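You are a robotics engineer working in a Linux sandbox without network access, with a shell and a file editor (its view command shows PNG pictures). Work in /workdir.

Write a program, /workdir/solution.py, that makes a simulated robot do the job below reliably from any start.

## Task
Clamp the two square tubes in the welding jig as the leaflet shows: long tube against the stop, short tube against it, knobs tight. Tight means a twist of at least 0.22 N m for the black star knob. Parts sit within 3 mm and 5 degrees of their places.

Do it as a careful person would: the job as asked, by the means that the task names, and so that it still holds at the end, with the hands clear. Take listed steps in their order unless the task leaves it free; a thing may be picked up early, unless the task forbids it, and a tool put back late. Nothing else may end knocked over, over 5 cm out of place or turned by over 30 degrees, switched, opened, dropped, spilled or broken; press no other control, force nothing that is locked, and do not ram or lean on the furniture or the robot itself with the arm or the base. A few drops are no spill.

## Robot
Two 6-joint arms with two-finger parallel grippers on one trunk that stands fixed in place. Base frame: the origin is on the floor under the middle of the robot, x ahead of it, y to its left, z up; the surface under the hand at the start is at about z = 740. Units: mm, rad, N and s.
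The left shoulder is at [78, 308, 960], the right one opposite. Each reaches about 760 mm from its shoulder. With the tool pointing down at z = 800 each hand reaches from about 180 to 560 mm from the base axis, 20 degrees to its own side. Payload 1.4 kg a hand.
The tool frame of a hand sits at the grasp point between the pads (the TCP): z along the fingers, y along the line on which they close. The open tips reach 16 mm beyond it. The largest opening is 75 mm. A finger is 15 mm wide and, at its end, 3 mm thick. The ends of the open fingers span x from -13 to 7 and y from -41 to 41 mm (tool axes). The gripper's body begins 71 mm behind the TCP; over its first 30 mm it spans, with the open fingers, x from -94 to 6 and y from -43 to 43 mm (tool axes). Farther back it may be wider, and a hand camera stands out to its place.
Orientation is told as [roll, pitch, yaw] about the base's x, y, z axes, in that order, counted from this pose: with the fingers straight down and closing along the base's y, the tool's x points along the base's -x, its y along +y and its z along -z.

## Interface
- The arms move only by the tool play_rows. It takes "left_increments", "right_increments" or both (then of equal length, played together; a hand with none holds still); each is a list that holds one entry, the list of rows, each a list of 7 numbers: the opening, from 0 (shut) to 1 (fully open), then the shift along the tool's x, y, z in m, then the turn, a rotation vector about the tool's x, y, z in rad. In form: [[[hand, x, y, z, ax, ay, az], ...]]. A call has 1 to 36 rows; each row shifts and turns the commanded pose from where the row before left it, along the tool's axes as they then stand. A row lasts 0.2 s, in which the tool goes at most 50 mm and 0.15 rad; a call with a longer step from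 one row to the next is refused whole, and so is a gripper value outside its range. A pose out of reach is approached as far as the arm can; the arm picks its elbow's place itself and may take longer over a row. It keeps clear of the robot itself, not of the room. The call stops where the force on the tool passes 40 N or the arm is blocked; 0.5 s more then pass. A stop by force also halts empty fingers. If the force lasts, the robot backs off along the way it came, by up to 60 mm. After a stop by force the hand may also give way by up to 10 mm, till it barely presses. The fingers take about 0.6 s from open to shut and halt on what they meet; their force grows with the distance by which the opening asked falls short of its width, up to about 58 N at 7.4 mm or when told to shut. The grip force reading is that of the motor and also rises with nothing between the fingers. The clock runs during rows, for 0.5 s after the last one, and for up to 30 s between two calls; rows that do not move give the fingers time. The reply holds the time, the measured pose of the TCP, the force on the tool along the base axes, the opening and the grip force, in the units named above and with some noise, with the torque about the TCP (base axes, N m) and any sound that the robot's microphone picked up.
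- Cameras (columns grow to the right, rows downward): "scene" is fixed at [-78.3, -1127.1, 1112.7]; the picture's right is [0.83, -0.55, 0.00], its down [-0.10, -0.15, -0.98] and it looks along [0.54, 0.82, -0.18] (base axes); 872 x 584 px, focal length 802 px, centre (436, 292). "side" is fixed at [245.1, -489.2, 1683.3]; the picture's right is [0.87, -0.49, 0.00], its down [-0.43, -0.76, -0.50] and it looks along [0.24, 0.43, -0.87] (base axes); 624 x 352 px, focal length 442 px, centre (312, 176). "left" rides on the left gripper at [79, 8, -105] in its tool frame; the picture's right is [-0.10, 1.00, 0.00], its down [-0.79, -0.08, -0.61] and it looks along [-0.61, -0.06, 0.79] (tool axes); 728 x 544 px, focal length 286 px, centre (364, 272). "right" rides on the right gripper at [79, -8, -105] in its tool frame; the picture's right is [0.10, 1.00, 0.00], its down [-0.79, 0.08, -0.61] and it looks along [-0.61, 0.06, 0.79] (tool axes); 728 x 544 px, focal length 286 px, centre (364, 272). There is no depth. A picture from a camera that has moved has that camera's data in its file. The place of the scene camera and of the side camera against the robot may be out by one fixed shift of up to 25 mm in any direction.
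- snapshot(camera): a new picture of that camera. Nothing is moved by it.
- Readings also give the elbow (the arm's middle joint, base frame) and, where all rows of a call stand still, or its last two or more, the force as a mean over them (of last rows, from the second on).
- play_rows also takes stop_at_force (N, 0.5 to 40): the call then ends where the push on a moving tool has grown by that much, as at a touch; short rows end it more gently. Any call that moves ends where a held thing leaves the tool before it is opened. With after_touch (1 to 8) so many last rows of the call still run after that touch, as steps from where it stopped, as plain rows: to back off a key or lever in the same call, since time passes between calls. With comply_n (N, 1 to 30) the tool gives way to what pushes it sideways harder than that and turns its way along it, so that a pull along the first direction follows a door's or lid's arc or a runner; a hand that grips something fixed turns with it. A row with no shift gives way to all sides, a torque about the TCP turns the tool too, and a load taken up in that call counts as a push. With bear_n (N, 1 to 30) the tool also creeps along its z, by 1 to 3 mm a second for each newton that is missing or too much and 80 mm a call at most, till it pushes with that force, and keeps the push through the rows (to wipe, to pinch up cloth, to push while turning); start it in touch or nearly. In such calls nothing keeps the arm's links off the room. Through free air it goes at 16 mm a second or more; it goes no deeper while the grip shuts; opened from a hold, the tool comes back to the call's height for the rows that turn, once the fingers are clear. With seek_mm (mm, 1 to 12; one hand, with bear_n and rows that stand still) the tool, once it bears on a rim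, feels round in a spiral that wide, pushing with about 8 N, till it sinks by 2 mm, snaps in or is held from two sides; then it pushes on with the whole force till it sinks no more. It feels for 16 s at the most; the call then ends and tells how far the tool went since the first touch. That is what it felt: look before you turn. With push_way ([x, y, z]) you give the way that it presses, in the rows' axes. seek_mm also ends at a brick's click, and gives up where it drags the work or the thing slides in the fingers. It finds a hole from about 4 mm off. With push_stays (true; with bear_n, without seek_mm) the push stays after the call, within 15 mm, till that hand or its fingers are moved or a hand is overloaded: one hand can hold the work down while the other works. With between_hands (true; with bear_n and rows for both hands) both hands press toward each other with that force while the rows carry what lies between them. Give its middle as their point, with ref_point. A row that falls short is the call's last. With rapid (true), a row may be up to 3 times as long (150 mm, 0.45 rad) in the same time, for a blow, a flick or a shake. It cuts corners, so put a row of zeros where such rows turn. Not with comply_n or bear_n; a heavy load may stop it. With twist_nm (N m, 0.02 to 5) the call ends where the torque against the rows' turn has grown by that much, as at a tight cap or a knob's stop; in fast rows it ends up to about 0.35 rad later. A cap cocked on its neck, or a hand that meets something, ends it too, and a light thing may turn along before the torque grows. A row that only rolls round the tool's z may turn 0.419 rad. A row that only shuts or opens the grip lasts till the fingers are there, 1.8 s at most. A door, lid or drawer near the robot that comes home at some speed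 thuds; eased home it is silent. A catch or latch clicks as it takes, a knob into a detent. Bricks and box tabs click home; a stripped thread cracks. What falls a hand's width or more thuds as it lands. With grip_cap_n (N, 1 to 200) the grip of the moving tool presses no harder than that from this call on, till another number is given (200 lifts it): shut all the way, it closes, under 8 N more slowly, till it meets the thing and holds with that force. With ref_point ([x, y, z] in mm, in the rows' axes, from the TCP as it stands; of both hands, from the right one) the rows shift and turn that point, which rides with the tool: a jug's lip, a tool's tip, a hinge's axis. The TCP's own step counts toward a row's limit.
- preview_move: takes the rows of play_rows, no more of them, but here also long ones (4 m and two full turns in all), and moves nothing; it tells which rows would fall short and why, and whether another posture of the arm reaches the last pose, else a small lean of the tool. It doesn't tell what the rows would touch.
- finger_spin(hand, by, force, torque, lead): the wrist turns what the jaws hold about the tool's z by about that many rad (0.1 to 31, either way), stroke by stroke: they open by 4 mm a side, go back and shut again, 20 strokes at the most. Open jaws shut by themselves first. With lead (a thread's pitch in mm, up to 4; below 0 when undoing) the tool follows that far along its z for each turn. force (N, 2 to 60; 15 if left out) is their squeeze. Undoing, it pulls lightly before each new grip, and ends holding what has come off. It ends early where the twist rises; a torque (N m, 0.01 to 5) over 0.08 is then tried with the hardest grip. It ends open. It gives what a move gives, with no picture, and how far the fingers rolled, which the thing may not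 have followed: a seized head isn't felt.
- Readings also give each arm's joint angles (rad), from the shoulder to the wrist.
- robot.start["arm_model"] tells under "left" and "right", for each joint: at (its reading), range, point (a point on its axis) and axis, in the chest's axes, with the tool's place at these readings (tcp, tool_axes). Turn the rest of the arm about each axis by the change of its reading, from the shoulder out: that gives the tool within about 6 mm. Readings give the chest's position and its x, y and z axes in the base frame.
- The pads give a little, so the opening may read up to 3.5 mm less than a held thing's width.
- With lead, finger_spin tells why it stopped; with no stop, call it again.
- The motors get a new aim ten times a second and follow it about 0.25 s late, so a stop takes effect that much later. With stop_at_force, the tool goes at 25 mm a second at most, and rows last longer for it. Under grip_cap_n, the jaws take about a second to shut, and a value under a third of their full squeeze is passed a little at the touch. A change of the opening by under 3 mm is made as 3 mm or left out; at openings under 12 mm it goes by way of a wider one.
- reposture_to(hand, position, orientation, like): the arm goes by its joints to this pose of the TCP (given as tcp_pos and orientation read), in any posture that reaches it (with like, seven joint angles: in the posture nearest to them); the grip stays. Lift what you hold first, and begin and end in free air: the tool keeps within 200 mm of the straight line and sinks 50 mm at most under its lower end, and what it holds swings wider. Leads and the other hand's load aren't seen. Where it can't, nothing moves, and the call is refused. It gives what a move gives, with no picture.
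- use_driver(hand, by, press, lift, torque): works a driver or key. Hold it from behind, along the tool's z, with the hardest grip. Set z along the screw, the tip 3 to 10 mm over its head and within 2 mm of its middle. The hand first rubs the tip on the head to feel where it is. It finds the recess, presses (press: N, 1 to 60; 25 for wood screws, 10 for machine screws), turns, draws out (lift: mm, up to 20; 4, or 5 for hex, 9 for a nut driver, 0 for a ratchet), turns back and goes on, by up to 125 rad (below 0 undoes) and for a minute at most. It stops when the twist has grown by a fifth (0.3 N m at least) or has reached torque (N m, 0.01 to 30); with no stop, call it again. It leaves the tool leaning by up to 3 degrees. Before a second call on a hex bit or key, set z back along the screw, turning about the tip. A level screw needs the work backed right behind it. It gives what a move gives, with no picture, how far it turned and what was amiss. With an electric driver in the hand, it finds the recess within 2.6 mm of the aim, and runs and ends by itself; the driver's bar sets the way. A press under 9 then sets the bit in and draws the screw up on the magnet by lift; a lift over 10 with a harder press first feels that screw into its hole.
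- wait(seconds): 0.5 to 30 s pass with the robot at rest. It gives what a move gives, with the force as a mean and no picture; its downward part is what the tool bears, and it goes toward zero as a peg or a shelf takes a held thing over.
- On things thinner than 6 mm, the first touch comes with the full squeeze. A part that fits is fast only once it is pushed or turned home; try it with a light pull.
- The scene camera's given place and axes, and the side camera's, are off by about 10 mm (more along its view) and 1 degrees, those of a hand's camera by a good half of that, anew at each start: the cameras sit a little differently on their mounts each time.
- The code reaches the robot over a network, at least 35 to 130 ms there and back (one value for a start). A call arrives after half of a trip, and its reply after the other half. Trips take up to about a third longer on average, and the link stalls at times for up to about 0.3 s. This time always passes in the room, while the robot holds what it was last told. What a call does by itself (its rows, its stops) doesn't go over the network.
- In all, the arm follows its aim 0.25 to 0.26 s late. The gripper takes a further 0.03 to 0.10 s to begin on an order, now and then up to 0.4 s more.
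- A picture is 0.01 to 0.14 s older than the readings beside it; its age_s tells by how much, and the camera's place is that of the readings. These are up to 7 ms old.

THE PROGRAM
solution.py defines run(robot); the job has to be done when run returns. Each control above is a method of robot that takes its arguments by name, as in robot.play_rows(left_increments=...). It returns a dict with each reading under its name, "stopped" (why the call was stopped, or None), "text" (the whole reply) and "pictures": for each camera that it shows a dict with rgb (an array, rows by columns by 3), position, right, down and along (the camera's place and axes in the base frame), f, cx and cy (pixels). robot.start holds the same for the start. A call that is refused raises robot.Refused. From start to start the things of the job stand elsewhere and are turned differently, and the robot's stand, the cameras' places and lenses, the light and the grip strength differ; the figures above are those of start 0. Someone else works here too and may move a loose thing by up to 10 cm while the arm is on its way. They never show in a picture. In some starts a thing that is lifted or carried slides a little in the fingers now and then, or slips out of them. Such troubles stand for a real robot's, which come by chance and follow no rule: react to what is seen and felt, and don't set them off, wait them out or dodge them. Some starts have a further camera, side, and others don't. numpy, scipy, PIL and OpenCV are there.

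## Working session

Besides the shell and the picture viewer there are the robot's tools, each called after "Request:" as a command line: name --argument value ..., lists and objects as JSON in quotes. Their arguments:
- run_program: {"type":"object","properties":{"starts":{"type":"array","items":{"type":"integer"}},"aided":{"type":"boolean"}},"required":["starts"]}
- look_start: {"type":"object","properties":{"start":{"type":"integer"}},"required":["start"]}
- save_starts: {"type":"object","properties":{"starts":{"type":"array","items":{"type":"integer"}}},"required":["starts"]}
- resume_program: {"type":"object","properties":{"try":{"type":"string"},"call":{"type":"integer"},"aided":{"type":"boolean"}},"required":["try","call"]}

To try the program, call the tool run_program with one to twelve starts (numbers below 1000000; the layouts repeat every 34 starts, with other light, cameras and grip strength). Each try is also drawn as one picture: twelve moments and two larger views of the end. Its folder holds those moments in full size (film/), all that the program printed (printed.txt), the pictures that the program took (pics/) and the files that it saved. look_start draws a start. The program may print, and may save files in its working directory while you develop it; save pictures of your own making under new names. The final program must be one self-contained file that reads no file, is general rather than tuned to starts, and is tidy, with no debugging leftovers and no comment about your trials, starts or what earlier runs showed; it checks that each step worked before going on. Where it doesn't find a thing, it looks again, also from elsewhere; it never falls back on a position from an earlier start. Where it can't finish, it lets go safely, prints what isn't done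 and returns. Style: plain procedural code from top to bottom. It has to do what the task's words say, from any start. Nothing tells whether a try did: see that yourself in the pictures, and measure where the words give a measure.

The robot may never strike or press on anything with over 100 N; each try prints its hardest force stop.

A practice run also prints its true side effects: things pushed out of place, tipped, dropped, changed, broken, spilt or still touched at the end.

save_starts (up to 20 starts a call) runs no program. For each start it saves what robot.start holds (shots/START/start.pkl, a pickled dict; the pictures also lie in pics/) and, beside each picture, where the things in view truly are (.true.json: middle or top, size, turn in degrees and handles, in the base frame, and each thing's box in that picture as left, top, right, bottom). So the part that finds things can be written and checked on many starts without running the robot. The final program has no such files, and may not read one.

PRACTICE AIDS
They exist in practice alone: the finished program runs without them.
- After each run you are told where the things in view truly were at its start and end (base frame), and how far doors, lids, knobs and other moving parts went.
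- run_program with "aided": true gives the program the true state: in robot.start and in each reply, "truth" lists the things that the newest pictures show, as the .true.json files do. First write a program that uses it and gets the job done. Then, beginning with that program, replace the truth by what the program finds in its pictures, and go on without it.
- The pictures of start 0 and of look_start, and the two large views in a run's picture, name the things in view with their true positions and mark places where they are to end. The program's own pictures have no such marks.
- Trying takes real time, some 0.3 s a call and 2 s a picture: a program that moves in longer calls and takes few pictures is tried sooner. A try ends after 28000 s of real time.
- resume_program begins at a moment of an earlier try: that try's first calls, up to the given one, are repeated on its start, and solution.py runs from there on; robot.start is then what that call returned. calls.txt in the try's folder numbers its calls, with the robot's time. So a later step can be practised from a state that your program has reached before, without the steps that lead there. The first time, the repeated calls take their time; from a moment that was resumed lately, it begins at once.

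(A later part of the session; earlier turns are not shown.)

Request:
run_program --starts '[128,129,130,131,132,133,134,135,136,137]'

```text
start 128: the program ran to its end; ended at 1135 s after 521 calls; force stops 0; side effects: none; picture: runs/039_start128/film.png
truly, at the start (base frame, mm): fixture plate middle [390.0, 130.0, 781.0], turned -90.0 degrees; blue tube cradle middle [256.0, 527.0, 760.0], turned -130.0 degrees; blue tube cradle middle [315.0, 511.0, 760.0], turned 3.0 degrees; blue tube cradle middle [370.0, 430.0, 762.0], turned -90.0 degrees; blue tube cradle middle [370.0, 350.0, 762.0], turned -90.0 degrees; orange end stop middle [541.0, 485.0, 765.0], turned -99.0 degrees; long square tube middle [517.0, -182.0, 767.0], turned 113.0 degrees; short square tube middle [407.0, -173.0, 770.0], turned -90.0 degrees; red clamp bridge middle [332.0, -130.0, 778.0], turned -75.0 degrees; black star knob middle [234.0, -88.0, 772.0], turned -11.0 degrees; black star knob middle [206.0, -248.0, 756.0], turned -99.0 degrees; tube board middle [362.0, -173.0, 749.0], turned -90.0 degrees; locator rack middle [370.0, 390.0, 749.0], turned -90.0 degrees
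truly, at the end (base frame, mm): fixture plate middle [390.0, 130.0, 781.0], turned -90.0 degrees; blue tube cradle middle [440.0, 80.0, 770.0], turned 90.0 degrees; blue tube cradle middle [440.0, 180.0, 770.0], turned -90.0 degrees; blue tube cradle middle [390.0, 130.0, 770.0], turned -180.0 degrees; blue tube cradle middle [340.0, 130.0, 770.0], turned -180.0 degrees; orange end stop middle [440.0, 231.0, 775.0], turned -101.0 degrees; long square tube middle [441.0, 119.0, 786.0], turned 90.0 degrees; short square tube middle [368.0, 130.0, 786.0], turned -180.0 degrees; red clamp bridge middle [365.0, 129.0, 786.0], turned -90.0 degrees; black star knob middle [365.0, 175.0, 821.0], turned -121.0 degrees; black star knob middle [365.0, 85.0, 821.0], turned -170.0 degrees; locator rack middle [370.0, 390.0, 749.0], turned -90.0 degrees; tube board middle [362.0, -173.0, 749.0], turned -90.0 degrees
Trying again: the short tube is no longer where it was

start 129: the program ran to its end; ended at 1233 s after 571 calls; force stops 0; side effects: none; picture: runs/039_start129/film.png
truly, at the start (base frame, mm): fixture plate middle [440.0, 80.0, 781.0], turned -90.0 degrees; blue tube cradle middle [611.0, 434.0, 760.0], turned -96.0 degrees; blue tube cradle middle [264.0, 443.0, 760.0], turned 113.0 degrees; blue tube cradle middle [420.0, 380.0, 762.0], turned -90.0 degrees; blue tube cradle middle [420.0, 300.0, 762.0], turned -90.0 degrees; orange end stop middle [500.0, 340.0, 767.0], turned -90.0 degrees; long square tube middle [581.0, -239.0, 752.0], turned 86.0 degrees; short square tube middle [433.0, -191.0, 770.0], turned -83.0 degrees; red clamp bridge middle [375.0, -201.0, 778.0], turned -88.0 degrees; black star knob middle [296.0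, -147.0, 772.0], turned 15.0 degrees; black star knob middle [320.0, -318.0, 772.0], turned -167.0 degrees; tube board middle [395.0, -201.0, 749.0], turned -88.0 degrees; locator rack middle [420.0, 340.0, 749.0], turned -90.0 degrees
truly, at the end (base frame, mm): fixture plate middle [440.0, 80.0, 781.0], turned -90.0 degrees; blue tube cradle middle [440.0, 80.0, 770.0], turned -180.0 degrees; blue tube cradle middle [390.0, 80.0, 770.0], turned 1.0 degrees; blue tube cradle middle [490.0, 30.0, 770.0], turned 90.0 degrees; blue tube cradle middle [490.0, 130.0, 770.0], turned 90.0 degrees; orange end stop middle [490.0, 180.0, 775.0], turned -111.0 degrees; long square tube middle [491.0, 69.0, 786.0], turned 90.0 degrees; short square tube middle [418.0, 80.0, 786.0], turned -180.0 degrees; red clamp bridge middle [416.0, 81.0, 786.0], turned -90.0 degrees; black star knob middle [415.0, 125.0, 821.0], turned 73.0 degrees; black star knob middle [415.0, 35.0, 821.0], turned 144.0 degrees; locator rack middle [420.0, 340.0, 749.0], turned -90.0 degrees; tube board middle [395.0, -201.0, 749.0], turned -88.0 degrees
Trying again: the cradle slipped out of the fingers
Trying again: the cradle slipped out of the fingers

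start 130: the program ran to its end; ended at 651 s after 368 calls; force stops 0; side effects: none; picture: runs/039_start130/film.png
truly, at the start (base frame, mm): fixture plate middle [540.0, 30.0, 781.0], turned -90.0 degrees; blue tube cradle middle [438.0, 436.0, 760.0], turned 89.0 degrees; blue tube cradle middle [440.0, 250.0, 762.0], turned -90.0 degrees; blue tube cradle middle [520.0, 330.0, 762.0], turned -90.0 degrees; blue tube cradle middle [520.0, 250.0, 762.0], turned -90.0 degrees; orange end stop middle [792.0, 288.0, 765.0], turned 2.0 degrees; long square tube middle [673.0, -258.0, 765.0], turned 43.0 degrees; short square tube middle [546.0, -261.0, 770.0], turned -90.0 degrees; red clamp bridge middle [481.0, -260.0, 778.0], turned -90.0 degrees; black star knob middle [378.0, -179.0, 772.0], turned -117.0 degrees; black star knob middle [390.0, -356.0, 772.0], turned 38.0 degrees; locator rack middle [520.0, 290.0, 749.0], turned -90.0 degrees; tube board middle [501.0, -261.0, 749.0], turned -90.0 degrees
truly, at the end (base frame, mm): fixture plate middle [540.0, 30.0, 781.0], turned -90.0 degrees; blue tube cradle middle [590.0, 80.0, 770.0], turned 90.0 degrees; blue tube cradle middle [490.0, 30.0, 770.0], turned 0.0 degrees; blue tube cradle middle [540.0, 30.0, 770.0], turned 180.0 degrees; blue tube cradle middle [590.0, -20.0, 770.0], turned -90.0 degrees; orange end stop middle [863.0, 259.0, 752.0], turned 70.0 degrees; long square tube middle [673.0, -258.0, 765.0], turned 43.0 degrees; short square tube middle [546.0, -261.0, 770.0], turned -90.0 degrees; red clamp bridge middle [481.0, -260.0, 778.0], turned -90.0 degrees; black star knob middle [378.0, -179.0, 772.0], turned -117.0 degrees; black star knob middle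 [390.0, -356.0, 772.0], turned 38.0 degrees; locator rack middle [520.0, 290.0, 749.0], turned -90.0 degrees; tube board middle [501.0, -261.0, 749.0], turned -90.0 degrees
Trying again: the stop was not gripped as meant
Stopped: the stop is not to be found
Not done: stop, long tube, short tube, bridge, knob, knob

start 131: the program ran to its end; ended at 1159 s after 528 calls; force stops 0; side effects: none; picture: runs/039_start131/film.png
truly, at the start (base frame, mm): fixture plate middle [490.0, 130.0, 781.0], turned -90.0 degrees; blue tube cradle middle [307.0, 446.0, 760.0], turned 60.0 degrees; blue tube cradle middle [390.0, 350.0, 762.0], turned -90.0 degrees; blue tube cradle middle [470.0, 430.0, 762.0], turned -90.0 degrees; blue tube cradle middle [470.0, 350.0, 762.0], turned -90.0 degrees; orange end stop middle [505.0, 511.0, 765.0], turned 116.0 degrees; long square tube middle [574.0, -151.0, 770.0], turned -91.0 degrees; short square tube middle [509.0, -150.0, 770.0], turned -91.0 degrees; red clamp bridge middle [444.0, -150.0, 778.0], turned -91.0 degrees; black star knob middle [281.0, -82.0, 754.0], turned 139.0 degrees; black star knob middle [305.0, -218.0, 755.0], turned -154.0 degrees; locator rack middle [470.0, 390.0, 749.0], turned -90.0 degrees; tube board middle [464.0, -150.0, 749.0], turned -91.0 degrees
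truly, at the end (base frame, mm): fixture plate middle [490.0, 130.0, 781.0], turned -90.0 degrees; blue tube cradle middle [540.0, 180.0, 770.0], turned -90.0 degrees; blue tube cradle middle [490.0, 130.0, 770.0], turned -180.0 degrees; blue tube cradle middle [540.0, 80.0, 770.0], turned 91.0 degrees; blue tube cradle middle [440.0, 130.0, 770.0], turned 180.0 degrees; orange end stop middle [540.0, 230.0, 775.0], turned 73.0 degrees; long square tube middle [540.0, 119.0, 786.0], turned -89.0 degrees; short square tube middle [467.0, 130.0, 786.0], turned 179.0 degrees; red clamp bridge middle [465.0, 130.0, 786.0], turned -90.0 degrees; black star knob middle [465.0, 175.0, 821.0], turned -152.0 degrees; black star knob middle [465.0, 85.0, 821.0], turned -103.0 degrees; locator rack middle [470.0, 390.0, 749.0], turned -90.0 degrees

start 132: the program ran to its end; ended at 1244 s after 539 calls; force stops 0; side effects: none; picture: runs/039_start132/film.png
truly, at the start (base frame, mm): fixture plate middle [440.0, 80.0, 781.0], turned -90.0 degrees; blue tube cradle middle [390.0, 483.0, 760.0], turned -116.0 degrees; blue tube cradle middle [312.0, 449.0, 757.0], turned 23.0 degrees; blue tube cradle middle [420.0, 380.0, 762.0], turned -90.0 degrees; blue tube cradle middle [420.0, 300.0, 762.0], turned -90.0 degrees; orange end stop middle [500.0, 340.0, 767.0], turned -90.0 degrees; long square tube middle [581.0, -211.0, 766.0], turned -24.0 degrees; short square tube middle [454.0, -219.0, 770.0], turned -90.0 degrees; red clamp bridge middle [389.0, -219.0, 778.0], turned -90.0 degrees; black star knob middle [293.0, -152.0, 772.0], turned -89.0 degrees; black star knob middle [293.0, -396.0, 754.0], turned 10.0 degrees; tube board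 middle [409.0, -219.0, 749.0], turned -90.0 degrees; locator rack middle [420.0, 340.0, 749.0], turned -90.0 degrees
truly, at the end (base frame, mm): fixture plate middle [440.0, 80.0, 781.0], turned -90.0 degrees; blue tube cradle middle [490.0, 131.0, 770.0], turned 90.0 degrees; blue tube cradle middle [390.0, 80.0, 770.0], turned -180.0 degrees; blue tube cradle middle [490.0, 30.0, 770.0], turned 90.0 degrees; blue tube cradle middle [440.0, 80.0, 770.0], turned 0.0 degrees; orange end stop middle [490.0, 181.0, 775.0], turned -103.0 degrees; long square tube middle [491.0, 69.0, 786.0], turned 90.0 degrees; short square tube middle [418.0, 80.0, 786.0], turned -179.0 degrees; red clamp bridge middle [415.0, 81.0, 786.0], turned -90.0 degrees; black star knob middle [415.0, 125.0, 821.0], turned -46.0 degrees; black star knob middle [415.0, 35.0, 821.0], turned 45.0 degrees; locator rack middle [420.0, 340.0, 749.0], turned -90.0 degrees; tube board middle [409.0, -219.0, 749.0], turned -90.0 degrees
Trying again: the right arm is held up
Trying again: the right arm is held up
Trying again: the right arm is held up
Trying again: the right arm is held up
Trying again: the right arm is held up

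start 133: the program ran to its end; ended at 1250 s after 563 calls; force stops 0; side effects: none; picture: runs/039_start133/film.png
truly, at the start (base frame, mm): fixture plate middle [440.0, 30.0, 781.0], turned -90.0 degrees; blue tube cradle middle [270.0, 355.0, 760.0], turned 173.0 degrees; blue tube cradle middle [414.0, 421.0, 760.0], turned -128.0 degrees; blue tube cradle middle [420.0, 330.0, 762.0], turned -90.0 degrees; blue tube cradle middle [420.0, 250.0, 762.0], turned -90.0 degrees; orange end stop middle [500.0, 290.0, 767.0], turned -90.0 degrees; long square tube middle [520.0, -265.0, 770.0], turned -90.0 degrees; short square tube middle [455.0, -265.0, 770.0], turned -90.0 degrees; red clamp bridge middle [377.0, -278.0, 778.0], turned 128.0 degrees; black star knob middle [229.0, -237.0, 754.0], turned 175.0 degrees; black star knob middle [233.0, -315.0, 757.0], turned 81.0 degrees; locator rack middle [420.0, 290.0, 749.0], turned -90.0 degrees; tube board middle [410.0, -265.0, 749.0], turned -90.0 degrees
truly, at the end (base frame, mm): fixture plate middle [440.0, 30.0, 781.0], turned -90.0 degrees; blue tube cradle middle [390.0, 30.0, 770.0], turned 0.0 degrees; blue tube cradle middle [490.0, 80.0, 770.0], turned 90.0 degrees; blue tube cradle middle [490.0, -20.0, 770.0], turned 90.0 degrees; blue tube cradle middle [440.0, 30.0, 770.0], turned 0.0 degrees; orange end stop middle [490.0, 131.0, 775.0], turned -86.0 degrees; long square tube middle [491.0, 19.0, 786.0], turned -90.0 degrees; short square tube middle [418.0, 30.0, 786.0], turned -180.0 degrees; red clamp bridge middle [414.0, 31.0, 786.0], turned -90.0 degrees; black star knob middle [415.0, 75.0, 821.0], turned 102.0 degrees; black star knob middle [415.0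, -15.0, 821.0], turned 56.0 degrees; locator rack middle [420.0, 290.0, 749.0], turned -90.0 degrees; tube board middle [410.0, -265.0, 749.0], turned -90.0 degrees
Trying again: the long tube has shifted in the fingers

start 134: the program ran to its end; ended at 1157 s after 512 calls; force stops 0; side effects: none; picture: runs/039_start134/film.png
truly, at the start (base frame, mm): fixture plate middle [390.0, 180.0, 781.0], turned -90.0 degrees; blue tube cradle middle [398.0, 608.0, 760.0], turned -122.0 degrees; blue tube cradle middle [205.0, 498.0, 760.0], turned 103.0 degrees; blue tube cradle middle [370.0, 480.0, 762.0], turned -90.0 degrees; blue tube cradle middle [370.0, 400.0, 762.0], turned -90.0 degrees; orange end stop middle [576.0, 499.0, 765.0], turned 54.0 degrees; long square tube middle [533.0, -115.0, 752.0], turned -88.0 degrees; short square tube middle [405.0, -115.0, 770.0], turned -90.0 degrees; red clamp bridge middle [340.0, -115.0, 778.0], turned -90.0 degrees; black star knob middle [197.0, -68.0, 754.0], turned -72.0 degrees; black star knob middle [185.0, -137.0, 754.0], turned 81.0 degrees; tube board middle [360.0, -115.0, 749.0], turned -90.0 degrees; locator rack middle [370.0, 440.0, 749.0], turned -90.0 degrees
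truly, at the end (base frame, mm): fixture plate middle [390.0, 180.0, 781.0], turned -90.0 degrees; blue tube cradle middle [440.0, 130.0, 770.0], turned 89.0 degrees; blue tube cradle middle [440.0, 230.0, 770.0], turned -91.0 degrees; blue tube cradle middle [390.0, 180.0, 770.0], turned 180.0 degrees; blue tube cradle middle [340.0, 180.0, 770.0], turned 180.0 degrees; orange end stop middle [440.0, 281.0, 775.0], turned -33.0 degrees; long square tube middle [440.0, 169.0, 786.0], turned -90.0 degrees; short square tube middle [368.0, 180.0, 786.0], turned 0.0 degrees; red clamp bridge middle [366.0, 180.0, 786.0], turned -90.0 degrees; black star knob middle [365.0, 225.0, 821.0], turned 178.0 degrees; black star knob middle [365.0, 135.0, 821.0], turned -79.0 degrees; locator rack middle [370.0, 440.0, 749.0], turned -90.0 degrees

start 135: the program ran to its end; ended at 1131 s after 523 calls; force stops 0; side effects: none; picture: runs/039_start135/film.png
truly, at the start (base frame, mm): fixture plate middle [440.0, -20.0, 781.0], turned -90.0 degrees; blue tube cradle middle [448.0, 391.0, 760.0], turned 48.0 degrees; blue tube cradle middle [316.0, 412.0, 760.0], turned 159.0 degrees; blue tube cradle middle [420.0, 280.0, 762.0], turned -90.0 degrees; blue tube cradle middle [420.0, 200.0, 762.0], turned -90.0 degrees; orange end stop middle [596.0, 277.0, 765.0], turned -152.0 degrees; long square tube middle [546.0, -285.0, 769.0], turned -55.0 degrees; short square tube middle [446.0, -303.0, 770.0], turned -87.0 degrees; red clamp bridge middle [381.0, -307.0, 778.0], turned -87.0 degrees; black star knob middle [326.0, -238.0, 772.0], turned -147.0 degrees; black star knob middle [331.0, -400.0, 772.0], turned -115.0 degrees; tube board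 middle [401.0, -306.0, 749.0], turned -87.0 degrees; locator rack middle [420.0, 240.0, 749.0], turned -90.0 degrees
truly, at the end (base frame, mm): fixture plate middle [440.0, -20.0, 781.0], turned -90.0 degrees; blue tube cradle middle [490.0, 30.0, 770.0], turned -90.0 degrees; blue tube cradle middle [440.0, -20.0, 770.0], turned 180.0 degrees; blue tube cradle middle [390.0, -20.0, 770.0], turned 0.0 degrees; blue tube cradle middle [490.0, -70.0, 770.0], turned -90.0 degrees; orange end stop middle [490.0, 80.0, 775.0], turned 179.0 degrees; long square tube middle [491.0, -31.0, 786.0], turned 90.0 degrees; short square tube middle [418.0, -20.0, 786.0], turned 0.0 degrees; red clamp bridge middle [416.0, -21.0, 786.0], turned 90.0 degrees; black star knob middle [415.0, -65.0, 821.0], turned -79.0 degrees; black star knob middle [415.0, 25.0, 821.0], turned -34.0 degrees; tube board middle [401.0, -306.0, 749.0], turned -87.0 degrees; locator rack middle [420.0, 240.0, 749.0], turned -90.0 degrees

start 136: the program ran to its end; ended at 1308 s after 618 calls; force stops 0; side effects: none; picture: runs/039_start136/film.png
truly, at the start (base frame, mm): fixture plate middle [540.0, -20.0, 781.0], turned -90.0 degrees; blue tube cradle middle [446.0, 432.0, 760.0], turned 145.0 degrees; blue tube cradle middle [440.0, 200.0, 762.0], turned -90.0 degrees; blue tube cradle middle [520.0, 280.0, 762.0], turned -90.0 degrees; blue tube cradle middle [520.0, 200.0, 762.0], turned -90.0 degrees; orange end stop middle [754.0, 242.0, 765.0], turned -154.0 degrees; long square tube middle [714.0, -324.0, 752.0], turned 103.0 degrees; short square tube middle [559.0, -319.0, 770.0], turned -93.0 degrees; red clamp bridge middle [505.0, -282.0,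 778.0], turned 81.0 degrees; black star knob middle [385.0, -284.0, 772.0], turned -124.0 degrees; black star knob middle [521.0, -415.0, 772.0], turned 81.0 degrees; locator rack middle [520.0, 240.0, 749.0], turned -90.0 degrees; tube board middle [514.0, -316.0, 749.0], turned -93.0 degrees
truly, at the end (base frame, mm): fixture plate middle [540.0, -20.0, 781.0], turned -90.0 degrees; blue tube cradle middle [590.0, 30.0, 770.0], turned 90.0 degrees; blue tube cradle middle [490.0, -20.0, 770.0], turned 0.0 degrees; blue tube cradle middle [540.0, -20.0, 770.0], turned -180.0 degrees; blue tube cradle middle [590.0, -70.0, 770.0], turned -90.0 degrees; orange end stop middle [590.0, 81.0, 775.0], turned 170.0 degrees; long square tube middle [591.0, -31.0, 786.0], turned -90.0 degrees; short square tube middle [518.0, -20.0, 786.0], turned 180.0 degrees; red clamp bridge middle [516.0, -19.0, 786.0], turned 90.0 degrees; black star knob middle [515.0, -65.0, 821.0], turned -58.0 degrees; black star knob middle [515.0, 25.0, 821.0], turned 128.0 degrees; tube board middle [510.0, -317.0, 749.0], turned -93.0 degrees; locator rack middle [519.0, 240.0, 749.0], turned -90.0 degrees
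Trying again: the short tube slipped out of the fingers

start 137: the program ran to its end; ended at 1281 s after 594 calls; force stops 0; side effects: none; picture: runs/039_start137/film.png
truly, at the start (base frame, mm): fixture plate middle [490.0, 30.0, 781.0], turned -90.0 degrees; blue tube cradle middle [651.0, 358.0, 760.0], turned 101.0 degrees; blue tube cradle middle [367.0, 463.0, 760.0], turned -162.0 degrees; blue tube cradle middle [470.0, 330.0, 762.0], turned -90.0 degrees; blue tube cradle middle [470.0, 250.0, 762.0], turned -90.0 degrees; orange end stop middle [550.0, 290.0, 767.0], turned -90.0 degrees; long square tube middle [571.0, -286.0, 770.0], turned -97.0 degrees; short square tube middle [506.0, -278.0, 770.0], turned -97.0 degrees; red clamp bridge middle [442.0, -270.0, 778.0], turned -97.0 degrees; black star knob middle [313.0, -187.0, 754.0], turned 76.0 degrees; black star knob middle [357.0, -377.0, 772.0], turned 56.0 degrees; tube board middle [462.0, -273.0, 749.0], turned -97.0 degrees; locator rack middle [470.0, 290.0, 749.0], turned -90.0 degrees
truly, at the end (base frame, mm): fixture plate middle [490.0, 30.0, 781.0], turned -90.0 degrees; blue tube cradle middle [540.0, -20.0, 770.0], turned 90.0 degrees; blue tube cradle middle [540.0, 80.0, 770.0], turned 90.0 degrees; blue tube cradle middle [440.0, 30.0, 770.0], turned 180.0 degrees; blue tube cradle middle [490.0, 30.0, 770.0], turned 0.0 degrees; orange end stop middle [540.0, 131.0, 775.0], turned -92.0 degrees; long square tube middle [541.0, 19.0, 786.0], turned 90.0 degrees; short square tube middle [468.0, 31.0, 786.0], turned -180.0 degrees; red clamp bridge middle [465.0, 30.0, 786.0], turned -90.0 degrees; black star knob middle [465.0, -15.0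, 821.0], turned 101.0 degrees; black star knob middle [465.0, 75.0, 821.0], turned 147.0 degrees; locator rack middle [470.0, 290.0, 749.0], turned -90.0 degrees; tube board middle [462.0, -273.0, 749.0], turned -97.0 degrees
Trying again: the long tube slipped out of the fingers
Trying again: the knob slipped out of the fingers
```

```bash
cd /workdir; grep -n "" runs/039_start130/log.txt | sed -n '/^[0-9]*:stop left/,$p' | head -24 | cut -c1-170; grep -n "cand stop\|checkpoint" runs/039_start130/log.txt | head -12 | cut -c1-130; echo; grep -n -B7 "SETBACK" runs/039_start132/log.txt | cut -c1-260 | head -60
```

```text
155:stop left 12.77 direct 23.0 no 2 tilt [-56.04  15.29] [251.22 258.23 -10.45] 0.65
156:  refit stop 0.81 117 [-2.43 -1.41 -0.76 -0.76  0.18 -0.63]
157:  at grip [ 0.04 -1.1   0.52  0.    0.2  -0.25] [-1.  -0.1  0.1] slant 16.76
158:  closed [ 1.11  0.07 -5.02 -0.12 -0.19  0.08] 0.0 [-1.2  0.1  0.6] 45.9
159:SETBACK the stop was not gripped as meant
160:== checkpoint 229 stage t 391.8 95.1 views 70 MB 405 cpu 60.72
161:   cand stop False [ 48.71 104.25] score 0.51 489 tint -0.21 [ 50.99 104.86  26.11] 2.8
162:   cand stop False [ 21.21 154.25] score 0.4 298 tint -0.04 [ 34.25 157.26 -15.7 ] 92.75
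163:   cand stop False [ 41.21 154.25] score 0.34 222 tint -0.04 [ 27.57 156.7  -14.54] 90.18
164:   cand stop False [101.21  66.75] score 0.2 393 tint -0.03 [ 94.67  50.89 -14.73] 93.22
165:   cand stop True [ 48.71 104.25] score 0.96 40 tint 0.0 [ 46.27  74.79 -17.44] 117.18
166:   cand stop True [ 21.21 154.25] score 0.42 228 tint 0.09 [ -8.01 161.67 -23.48] 114.07
167:  refit board 0.96 294 [-0.02  0.1   0.16  0.01  0.02  0.09]
168:  refit rack 0.96 327 [-0.27  0.49 -0.19  0.03  0.05  0.01]
169:  refit bridge 0.9 971 [ 0.25  0.33 -0.01  0.13 -0.07 -0.02]
170:  refit long tube 0.82 1138 [ 0.28  0.33 -0.62 -0.31 -0.26  0.05]
171:  refit short tube 0.83 591 [ 0.18  0.23 -0.91  0.23 -0.04  0.14]
172:  refit knob 0.75 575 [ 0.06 -0.17  0.51 -0.29 -0.34  0.26]
173:  refit knob 0.76 560 [-0.09 -0.    0.99  0.21  0.18 -0.48]
174:   cand stop False [-82.5  22.5] score 0.35 496 tint 0.27 [-76.67  23.7   25.2 ] 2.56
175:   cand stop False [-82.5  65. ] score 0.3 465 tint 0.1 [-65.54  49.67  24.53] 2.37
176:   cand stop False [-82.5 -17.5] score 0.34 680 tint -0.51 [-66.36  -5.36  12.75] 89.59
177:   cand stop False [-80.  -72.5] score 0.27 710 tint 0.04 [-65.55 -55.87  12.26] 89.23
178:   cand stop False [ -80.  -102.5] score 0.51 155 tint 0.0 [ -71.16 -113.04  -15.45] 87.54
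37:   cand stop False [260. 260.] score 0.87 462 tint 1.61 [251.14 258.16  -1.45] 0.65
44:== checkpoint 105 ready t 179.4 95.1 views 51 MB 405 cpu 48.92
61:== checkpoint 125 step t 236.6 95.1 views 54 MB 405 cpu 51.82
99:== checkpoint 161 step t 287.8 95.1 views 60 MB 405 cpu 55.18
137:== checkpoint 198 step t 341.7 95.1 views 66 MB 405 cpu 57.62
154:== checkpoint 219 step t 374.7 95.1 views 69 MB 405 cpu 59.09
160:== checkpoint 229 stage t 391.8 95.1 views 70 MB 405 cpu 60.72
161:   cand stop False [ 48.71 104.25] score 0.51 489 tint -0.21 [ 50.99 104.86  26.11] 2.8
162:   cand stop False [ 21.21 154.25] score 0.4 298 tint -0.04 [ 34.25 157.26 -15.7 ] 92.75
163:   cand stop False [ 41.21 154.25] score 0.34 222 tint -0.04 [ 27.57 156.7  -14.54] 90.18
164:   cand stop False [101.21  66.75] score 0.2 393 tint -0.03 [ 94.67  50.89 -14.73] 93.22
165:   cand stop True [ 48.71 104.25] score 0.96 40 tint 0.0 [ 46.27  74.79 -17.44] 117.18

227-  plate 0.95 171 [ 0.99 -1.    0.36 -0.08 -0.02 -0.03]
228-  in place 0.79 122 [ 0.12 -0.    0.75  0.13 -1.21  0.  ] 7.08
229-== checkpoint 398 step t 826.7 536.8 views 82 MB 406 cpu 70.47
230-knob right 11.19 VIA 35.4 no 1 tilt [37.12  0.1 ] [-149.5  -476.72    2.71] 177.12
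231-  stopped: stopped in row 26 (right hand): the arm was blocked (arm near the robot's body); the commanded pose is now the measured one []
232-  stopped: None ["right hand out of reach, approached as far as the arm can: row 11 (row 11: the arm would meet the robot's body; short by 15.0 mm and 0.0 rad)"]
233-  stopped: None ["right hand out of reach, approached as far as the arm can: row 13 (row 13: the arm would meet the robot's body; short by 19.0 mm and 0.0 rad)"]
234:SETBACK the right arm is held up
235-== checkpoint 402 stage t 833.5 845.6 views 82 MB 406 cpu 74.54
236-knob right 12.38 VIA 35.4 no 1 tilt [37.12  0.1 ] [-149.5  -476.72    2.71] 177.12
237-  stopped: None ["right hand out of reach, approached as far as the arm can: row 11 (row 11: the arm would meet the robot's body; short by 17.0 mm and 0.0 rad)"]
238-  stopped: None ["right hand out of reach, approached as far as the arm can: row 13 (row 13: the arm would meet the robot's body; short by 18.0 mm and 0.0 rad)"]
239-  stopped: None ["right hand out of reach, approached as far as the arm can: row 11 (row 11: the arm would meet the robot's body; short by 19.0 mm and 0.0 rad)"]
240:SETBACK the right arm is held up
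241-== checkpoint 405 stage t 833.5 857.9 views 82 MB 406 cpu 78.5
242-knob right 13.27 VIA 35.4 no 1 tilt [37.12  0.1 ] [-149.5  -476.72    2.71] 177.12
243-  stopped: None ["right hand out of reach, approached as far as the arm can: row 11 (row 11: the arm would meet the robot's body; short by 16.0 mm and 0.0 rad)"]
244-  stopped: None ["right hand out of reach, approached as far as the arm can: row 13 (row 13: the arm would meet the robot's body; short by 15.0 mm and 0.0 rad)"]
245-  stopped: None ["right hand out of reach, approached as far as the arm can: row 13 (row 13: the arm would meet the robot's body; short by 18.0 mm and 0.0 rad)"]
246:SETBACK the right arm is held up
247-== checkpoint 408 stage t 833.5 870.4 views 82 MB 406 cpu 82.22
248-knob right 14.55 VIA 35.4 no 1 tilt [37.12  0.1 ] [-149.5  -476.72    2.71] 177.12
249-  stopped: None ["right hand out of reach, approached as far as the arm can: row 11 (row 11: the arm would meet the robot's body; short by 16.0 mm and 0.0 rad)"]
250-  stopped: None ["right hand out of reach, approached as far as the arm can: row 11 (row 11: the arm would meet the robot's body; short by 17.0 mm and 0.0 rad)"]
251-  stopped: None ["right hand out of reach, approached as far as the arm can: row 13 (row 13: the arm would meet the robot's body; short by 16.0 mm and 0.0 rad)"]
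252:SETBACK the right arm is held up
253-== checkpoint 411 stage t 833.5 882.5 views 82 MB 406 cpu 85.94
254-knob right 15.42 VIA 35.4 no 1 tilt [37.12  0.1 ] [-149.5  -476.72    2.71] 177.12
255-  stopped: None ["right hand out of reach, approached as far as the arm can: row 13 (row 13: the arm would meet the robot's body; short by 18.0 mm and 0.0 rad)"]
256-  stopped: None ["right hand out of reach, approached as far as the arm can: row 11 (row 11: the arm would meet the robot's body; short by 19.0 mm and 0.0 rad)"]
257-  stopped: None ["right hand out of reach, approached as far as the arm can: row 11 (row 11: the arm would meet the robot's body; short by 18.0 mm and 0.0 rad)"]
258:SETBACK the right arm is held up
```

```bash
cd /workdir && wc -l src/*.py && cat src/g_plan.py
```

```text
   317 src/a_geom.py
   151 src/b_arm.py
   144 src/c_fit.py
    87 src/d_calib.py
   305 src/e_move.py
   315 src/f_find.py
   227 src/g_plan.py
   405 src/h_act.py
   173 src/i_job.py
  2124 total
# ---------------------------------------------------------------- choosing grips

# Where a kind can be pinched: the point between the pads, the axis they close along, the width
# there, and the drawback of that grip.
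PINCHES = {"cradle": [((0, 0, 15), Y, 38, 0), ((0, 16, 15), X, 22, 0.8), ((0, 0, 5), Y, 38, 4), ((0, 0, 4), X, 22, 6),
                      ((-4, 18, 12), Z, 24, 8), ((4, 18, 12), Z, 24, 8)],
           "stop": [((0, 0, 23), X, 23, 0), ((0, 0, 13), X, 23, 0.1), ((0, 0, 30), X, 23, 0.6), ((0, 0, 9), Z, 50, 8),
                    ((0, 0, -9), X, 15.6, 8)],
           "knob": [((0, 0, 21), Y, 31.5, 0), ((0, 0, 21), X, 35.4, 0.4), ((0, 0, 14), Z, 28, 8),
                    ((0, 0, 4), X, 20, 8)],
           "long tube": [((x, 0, 0), Y, 25, (x / 45) ** 2) for x in (0, 20, 35, 55, 85)],
           "short tube": [((x, 0, 0), Y, 25, (x / 40) ** 2) for x in (0, 3, 6, 20, 45)],
           "bridge": [((0, 0, 37), X, 22, 0), ((0, 24, 37), X, 22, 0.48), ((0, 68.25, 8), Y, 7.5, 8),
                      ((0, 0, 37), Z, 8, 8)]}
# How far the fingertips may reach past that point, with the drawback.
DEPTHS = {"cradle": [(10, 0), (6, 0.3), (3, 0.8)], "stop": [(10, 0), (6, 0.3), (3, 0.8)],
          "knob": [(9, 0), (5, 0.3), (2, 0.8)], "bridge": [(9, 0), (2, 0.2)],
          "long tube": [(5, 0), (0, 0.3), (-4, 0.8)], "short tube": [(5, 0), (0, 0.3), (-4, 0.8)]}
STATION_RESTS = {"cradle": [(Y, 90), (X, 52)], "stop": [(X, 90)], "knob": [(X, 0), (X, 90), (X, 0), (X, 68)],
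                 "bridge": [(X, 0), (X, 0), (Y, 90)]}
FINGERTIP, PADS = 16.0, 9 * Z
FINGER_ROOM = 6.0
REGRIP_COST = 3.0
# How far short of its place a tube is laid down, to be pushed along from there.
TUBE_GAPS = {"long tube": 14.0, "short tube": 8.0}


@functools.lru_cache
def grips_of(kind):
    """All grips of a kind: the pinch's number, the tool's pose on the thing, the pinched point, width and drawback."""
    model, grips = SHAPES[kind], []
    swings = spins(1, np.arange(0, 360, 6 if kind in TUBES else 4) * DEG)
    pinches = [(number, point, side * axis, width, drawback)
               for number, (point, axis, width, drawback) in enumerate(PINCHES[kind])
               for side in (1, -1) if side > 0 or any(point[:2]) or axis[2]]
    for (number, point, axis, width, drawback), (depth, shallow) in itertools.product(pinches, DEPTHS[kind]):
        ahead = X if axis[2] else -Z
        for axes in np.c_[np.cross(axis, ahead), axis, ahead] @ swings:
            tool = frame(point + axes @ [1, 0, depth - FINGERTIP], axes)
            hand = carry(tool, hand_points(width + 2 * FINGER_ROOM))
            near_lens = max(60 - np.linalg.norm(model.edges[:, :3] - carry(tool, LENS), axis=1).min(), 0) / 12
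            if not any(((hand @ body.planes[:, :3].T + body.planes[:, 3]).max(1) < 3).any() for body in model.solids):
                grips.append((number, tool, (FINGERTIP - depth) * Z, width, drawback + shallow + near_lens))
    return Record(**dict(zip(("numbers", "tools", "pinches", "widths", "drawbacks"), map(np.array, zip(*grips)))))


def likenesses(kind, lean=0):
    """Turns that leave a thing looking the same, or a tube nearly so, with their drawbacks."""
    if kind not in TUBES:
        return [(spun(Z, angle * DEG), 0) for angle in range(0, 360, {"stop": 15, "knob": 60}.get(kind, 180))]
    leans = [degrees for degrees in (0, 3, -3, 6, -6, 9, -9) if abs(degrees) <= lean]
    return [(spun(X, (quarter + degrees) * DEG) @ spun(Z, half), abs(degrees) / 5)
            for quarter in (0, 90, 180, 270) for degrees in leans for half in (0, PI)]


def sunk(heights, kind, poses):
    """How far a thing has to rise from each pose to be free."""
    return np.maximum(-clearance(heights, poses, SHAPES[kind].edges[::2, :3]), 0)


def posture_costs(arm, heights, tools, rises, width):
    """How awkward each pose of the tool is; infinite where it can't be taken, or not risen from."""
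    joints, reachable = solve(arm, tools)
    gaps = np.zeros(len(tools))
    points = np.vstack([hand_points(width + 2 * FINGER_ROOM), hand_points(width)])
    gaps[reachable] = clearance(heights, tools[reachable], points)
    good = gaps > 0.8
    risen, reachable = solve(arm, shifted(tools[good], np.outer(rises[good], Z)))
    tools, joints = tools[good], np.stack([joints[good], risen])
    gaps = np.min([gaps[good], *[body_gap(arm.hand, stage) / 4 for stage in joints]], axis=0)
    costs = np.full(len(good), np.inf)
    costs[good] = (2 * (1 + tools[:, 2, 2]) + 4 * tools[:, 2, 1] ** 2
                   + 2 * np.exp(-spare_travel(joints).min(0) / 0.15).sum(1)
                   + np.where(reachable & (gaps > 0.8), 3 / np.maximum(gaps, 0.8) ** 1.5, np.inf))
    return costs


def grip_costs(arm, heights, kind, poses, grips, alikes):
    """For each pose of a thing and each grip: the cost, and the pose of the tool."""
    rises = sunk(heights, kind, poses) + 5
    costs = np.full((len(poses), len(grips.tools)), np.inf)
    tools = np.zeros(costs.shape + (4, 4), np.float32)
    for likeness, drawback in alikes:
        alike = poses @ likeness
        ups = np.einsum("pi,gij->pgj", alike[:, 2, :3], grips.tools[:, :3, :3])
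        handy = (ups[..., 2] < -0.3) & (np.abs(ups[..., 1]) < 0.66)
        for width in np.unique(grips.widths):
            rows, columns = np.nonzero(handy & (grips.widths == width))
            if len(rows):
                tried = alike[rows] @ grips.tools[columns]
                new = posture_costs(arm, heights, tried, rises[rows], width) + drawback + grips.drawbacks[columns] / 2
                better = new < costs[rows, columns]
                rows, columns = rows[better], columns[better]
                costs[rows, columns], tools[rows, columns] = new[better], tried[better]
    return costs, tools


def goal_costs(arm, heights, kind, goal, grips):
    """For each grip the cost and the tool's pose at the goal, where a knob may point any way."""
    costs, tools = grip_costs(arm, heights, kind, goal[None], grips, likenesses("stop" if kind == "knob" else kind, 9))
    return costs[0], tools[0].astype(float)


def pick_costs(cell, arm, thing, grips):
    """For each grip the cost, the tool's pose and the room that is left beside each finger.

    In a tight spot the fingers open less. Far off, the tool may lean and right the thing as it shuts.
    """
    costs, rooms, tools = np.full(len(grips.tools), np.inf), np.zeros(len(grips.tools)), np.zeros_like(grips.tools)
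    leaning = [(FINGER_ROOM, lean) for lean in (8, -8, 16, -16, 22, -22, 27, -27)]
    for room, lean in [(FINGER_ROOM, 0), (FINGER_ROOM / 2, 0), *leaning]:
        if lean and costs.min() < 3:
            break
        axes, cramped = turn(X, lean * DEG), FINGER_ROOM - room
        leans = frames(grips.pinches - (grips.pinches + abs(lean) / 10 * Z) @ axes.T, axes)
        varied = Record(tools=grips.tools @ leans, widths=grips.widths + abs(lean) // 4 - 2 * cramped,
                        drawbacks=grips.drawbacks * (2 if lean else 1) + abs(lean) / 2 + 6 * cramped)
        new, tried = grip_costs(arm, height_map(cell, room - 2, [thing]), thing.kind, thing.pose[None], varied,
                                likenesses(thing.kind))
        better = new[0] < costs
        costs[better], tools[better], rooms[better] = new[0, better], tried[0, better], room
    return costs, tools, rooms


def way_stations(cell, thing, count=200, rests=None):
    """Poses in which a thing can be set down for another grip, with their drawbacks."""
    kind, draw = thing.kind, cell.random.uniform
    heights = height_map(cell, 12, [thing])
    floor = cv2.erode(heights, np.ones((21, 21)))
    upended = [(X, 180)] * (slope(thing.pose) > 3)
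    rests = rests or [turn(axis, degrees * DEG) for axis, degrees in STATION_RESTS.get(kind, [(X, 0)]) + upended]
    stations = []
    if kind in PINNED:
        holes = [hole for hole in HOLES if heights[tuple(map_cells(hole))] < 1]
        angles = np.arange(0, PI, PI / 6 if kind == "cradle" else PI)
        stations = [(spun(Z, angle, hole), 0) for hole in holes for angle in angles]
    for attempt in range(30 * count):
        rest, place = rests[attempt % len(rests)], np.array([draw(-170, 170), draw(-420, 420)])
        pose = set_on(kind, turn(Z, draw(-PI, PI)) @ rest, place, heights[tuple(map_cells(place))])
        under = tuple(map_cells(carry(pose, SHAPES[kind].edges[::4, :3])).T)
        if heights[under].max() - floor[under].min() < 1.5 and heights[under].max() < -4:
            stations.append((pose, float(kind in PINNED or slope(pose) > 0.3) + size(place) / 600))
            if len(stations) >= count:
                break
    return tuple(map(np.array, zip(*stations)))


def plan_transfer(cell, thing, goal, failures):
    """The first stage of the cheapest way to the goal: the arm, its grip and where it puts the thing.

    Plans that have failed count against their arm and their pinch, and bring in some chance.
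    """
    kind, grips, heights = thing.kind, grips_of(thing.kind), height_map(cell, 4, [thing])
    picks, tools, rooms = map(np.array, zip(*[pick_costs(cell, arm, thing, grips) for arm in cell.arms]))
    picks += [[0.3 * (arm is not cell.working)] for arm in cell.arms]
    for failed in failures:
        picks += 0.3 * cell.random.random(picks.shape) + 0.5 * (grips.numbers == failed.number)
        picks[cell.arms.index(failed.arm)] += 0.4
    direct, arrivals = map(np.array, zip(*[goal_costs(arm, heights, kind, goal, grips) for arm in cell.arms]))
    onward = direct
    if np.isfinite(picks.min() + direct.min()) and (picks + direct).min() > picks.min() + direct.min() + REGRIP_COST:
        stations, drawbacks = way_stations(cell, thing)
        halts, stays = map(np.array, zip(*[grip_costs(arm, heights, kind, stations, grips, likenesses(kind))
                                           for arm in cell.arms]))
        for _ in range(4):
            remaining = (halts + onward[:, None]).min((0, 2)) + drawbacks + REGRIP_COST
            onward = np.minimum(direct, (halts + remaining[:, None]).min(1))
    totals = picks + onward
    hand, grip = np.unravel_index(totals.argmin(), totals.shape)
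    plan = Record(thing=thing, arm=cell.arms[hand], cost=totals[hand, grip], tool=tools[hand, grip],
                  grip=inverse(grips.tools[grip]), width=grips.widths[grip], number=grips.numbers[grip],
                  room=rooms[hand, grip], direct=direct[hand, grip] <= onward[hand, grip])
    arrival = arrivals[hand, grip] if plan.direct else stays[hand, (halts[hand, :, grip] + remaining).argmin(), grip]
    plan.target = arrival @ plan.grip
    return plan


def plan_shove(cell, tube, goal):
    """The arm, and its poses before and at the touch, to push a tube home with the shut fingers."""
    way, end = goal[:3, 0], carry(goal, SHAPES[tube.kind].corners[:, 0].min() * X)
    yaws, pitches, rolls = np.meshgrid(np.arange(0, 360, 10), np.arange(-60, 41, 10), np.arange(-20, 21, 10))
    axes = pointing(yaws.ravel() * DEG, pitches.ravel() * DEG, rolls.ravel() * DEG)
    axes = axes[np.abs(axes[:, :, 2] @ way + 0.1) < 0.2]
    fingers = carry_all(frames(-FINGERTIP * axes[:, :, 2], axes), hand_points(0))
    lead = np.where(fingers[..., 2] < 13, fingers @ way, 0).max(1)
    touches = frames(end - FINGERTIP * axes[:, :, 2] - np.outer(lead, way), axes)
    starts, rises = shifted(touches, -(TUBE_GAPS[tube.kind] + 18) * way), np.full(len(axes), 30)
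    heights = height_map(cell, 4, [tube])
    costs = np.array([lead / 5 + sum(posture_costs(arm, heights, tools, rises, 0) for tools in (starts, touches))
                      + 2 * (arm is not cell.working) for arm in cell.arms])
    hand, best = np.unravel_index(costs.argmin(), costs.shape)
    return Record(arm=cell.arms[hand], cost=costs[hand, best], start=starts[best], touch=touches[best])


def plan_drag(cell, thing):
    """The arm, its pose just above a far thing, and the way and stroke by which the shut fingers can draw it in."""
    count, draw, middle = 30000, cell.random.uniform, middle_of(thing)
    arm = min(cell.arms, key=lambda arm: size(to_shoulder(arm, middle)))
    way, heights = unit(to_shoulder(arm, middle)), height_map(cell, 4, [thing])
    free = sunk(heights, thing.kind, shifted(thing.pose, np.outer(np.arange(5, 70, 5), way))) < 3
    stroke = 5 * np.cumprod(free).sum()
    axes = pointing(draw(-PI, PI, count), draw(-1.3, 1.3, count), draw(-1.3, 1.3, count))
    spots = cell.random.choice(carry(thing.pose, SHAPES[thing.kind].core), count)
    tips = np.c_[spots[:, :2], np.full(count, corners_of(thing)[:, 2].max() + 9)] - 6 * way
    tools, rises = frames(tips - FINGERTIP * axes[:, :, 2], axes), np.full(count, 45)
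    costs = np.linalg.norm(spots - middle, axis=1) / 30 + sum(
        posture_costs(arm, heights, shifted(tools, along * way - 15 * Z), rises, 0) for along in (0, stroke))
    cost = costs.min() if stroke >= 15 and size(to_shoulder(arm, middle)) > 560 else np.inf
    return Record(arm=arm, cost=cost, tool=tools[costs.argmin()], way=way, stroke=stroke)


def plan_strokes(cell, knob, goal):
    """The arm, the grip and the range of angles for long and easy strokes that screw a knob down."""
    grips, heights = grips_of("knob"), height_map(cell, 4, [knob])
    turned = goal @ frames(np.zeros(3), spins(2, -np.arange(36) * 10 * DEG))
    plans = []
    for arm in cell.arms:
        costs = grip_costs(arm, heights, "knob", turned, grips, [(np.eye(4), 0)])[0]
        sums = np.cumsum([np.roll(costs, -steps, 0) for steps in range(19)], axis=0)
        for steps in (18, 12, 6, 4):
            totals = sums[steps] / (steps + 1) + 12 / steps + 0.3 * (arm is not cell.working)
            start, grip = np.unravel_index(totals.argmin(), totals.shape)
            plans.append(Record(cost=totals[start, grip], arm=arm, tool=grips.tools[grip],
                                start=10.0 * start, end=10.0 * (start + steps)))
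    return min(plans, key=lambda plan: plan.cost)
```

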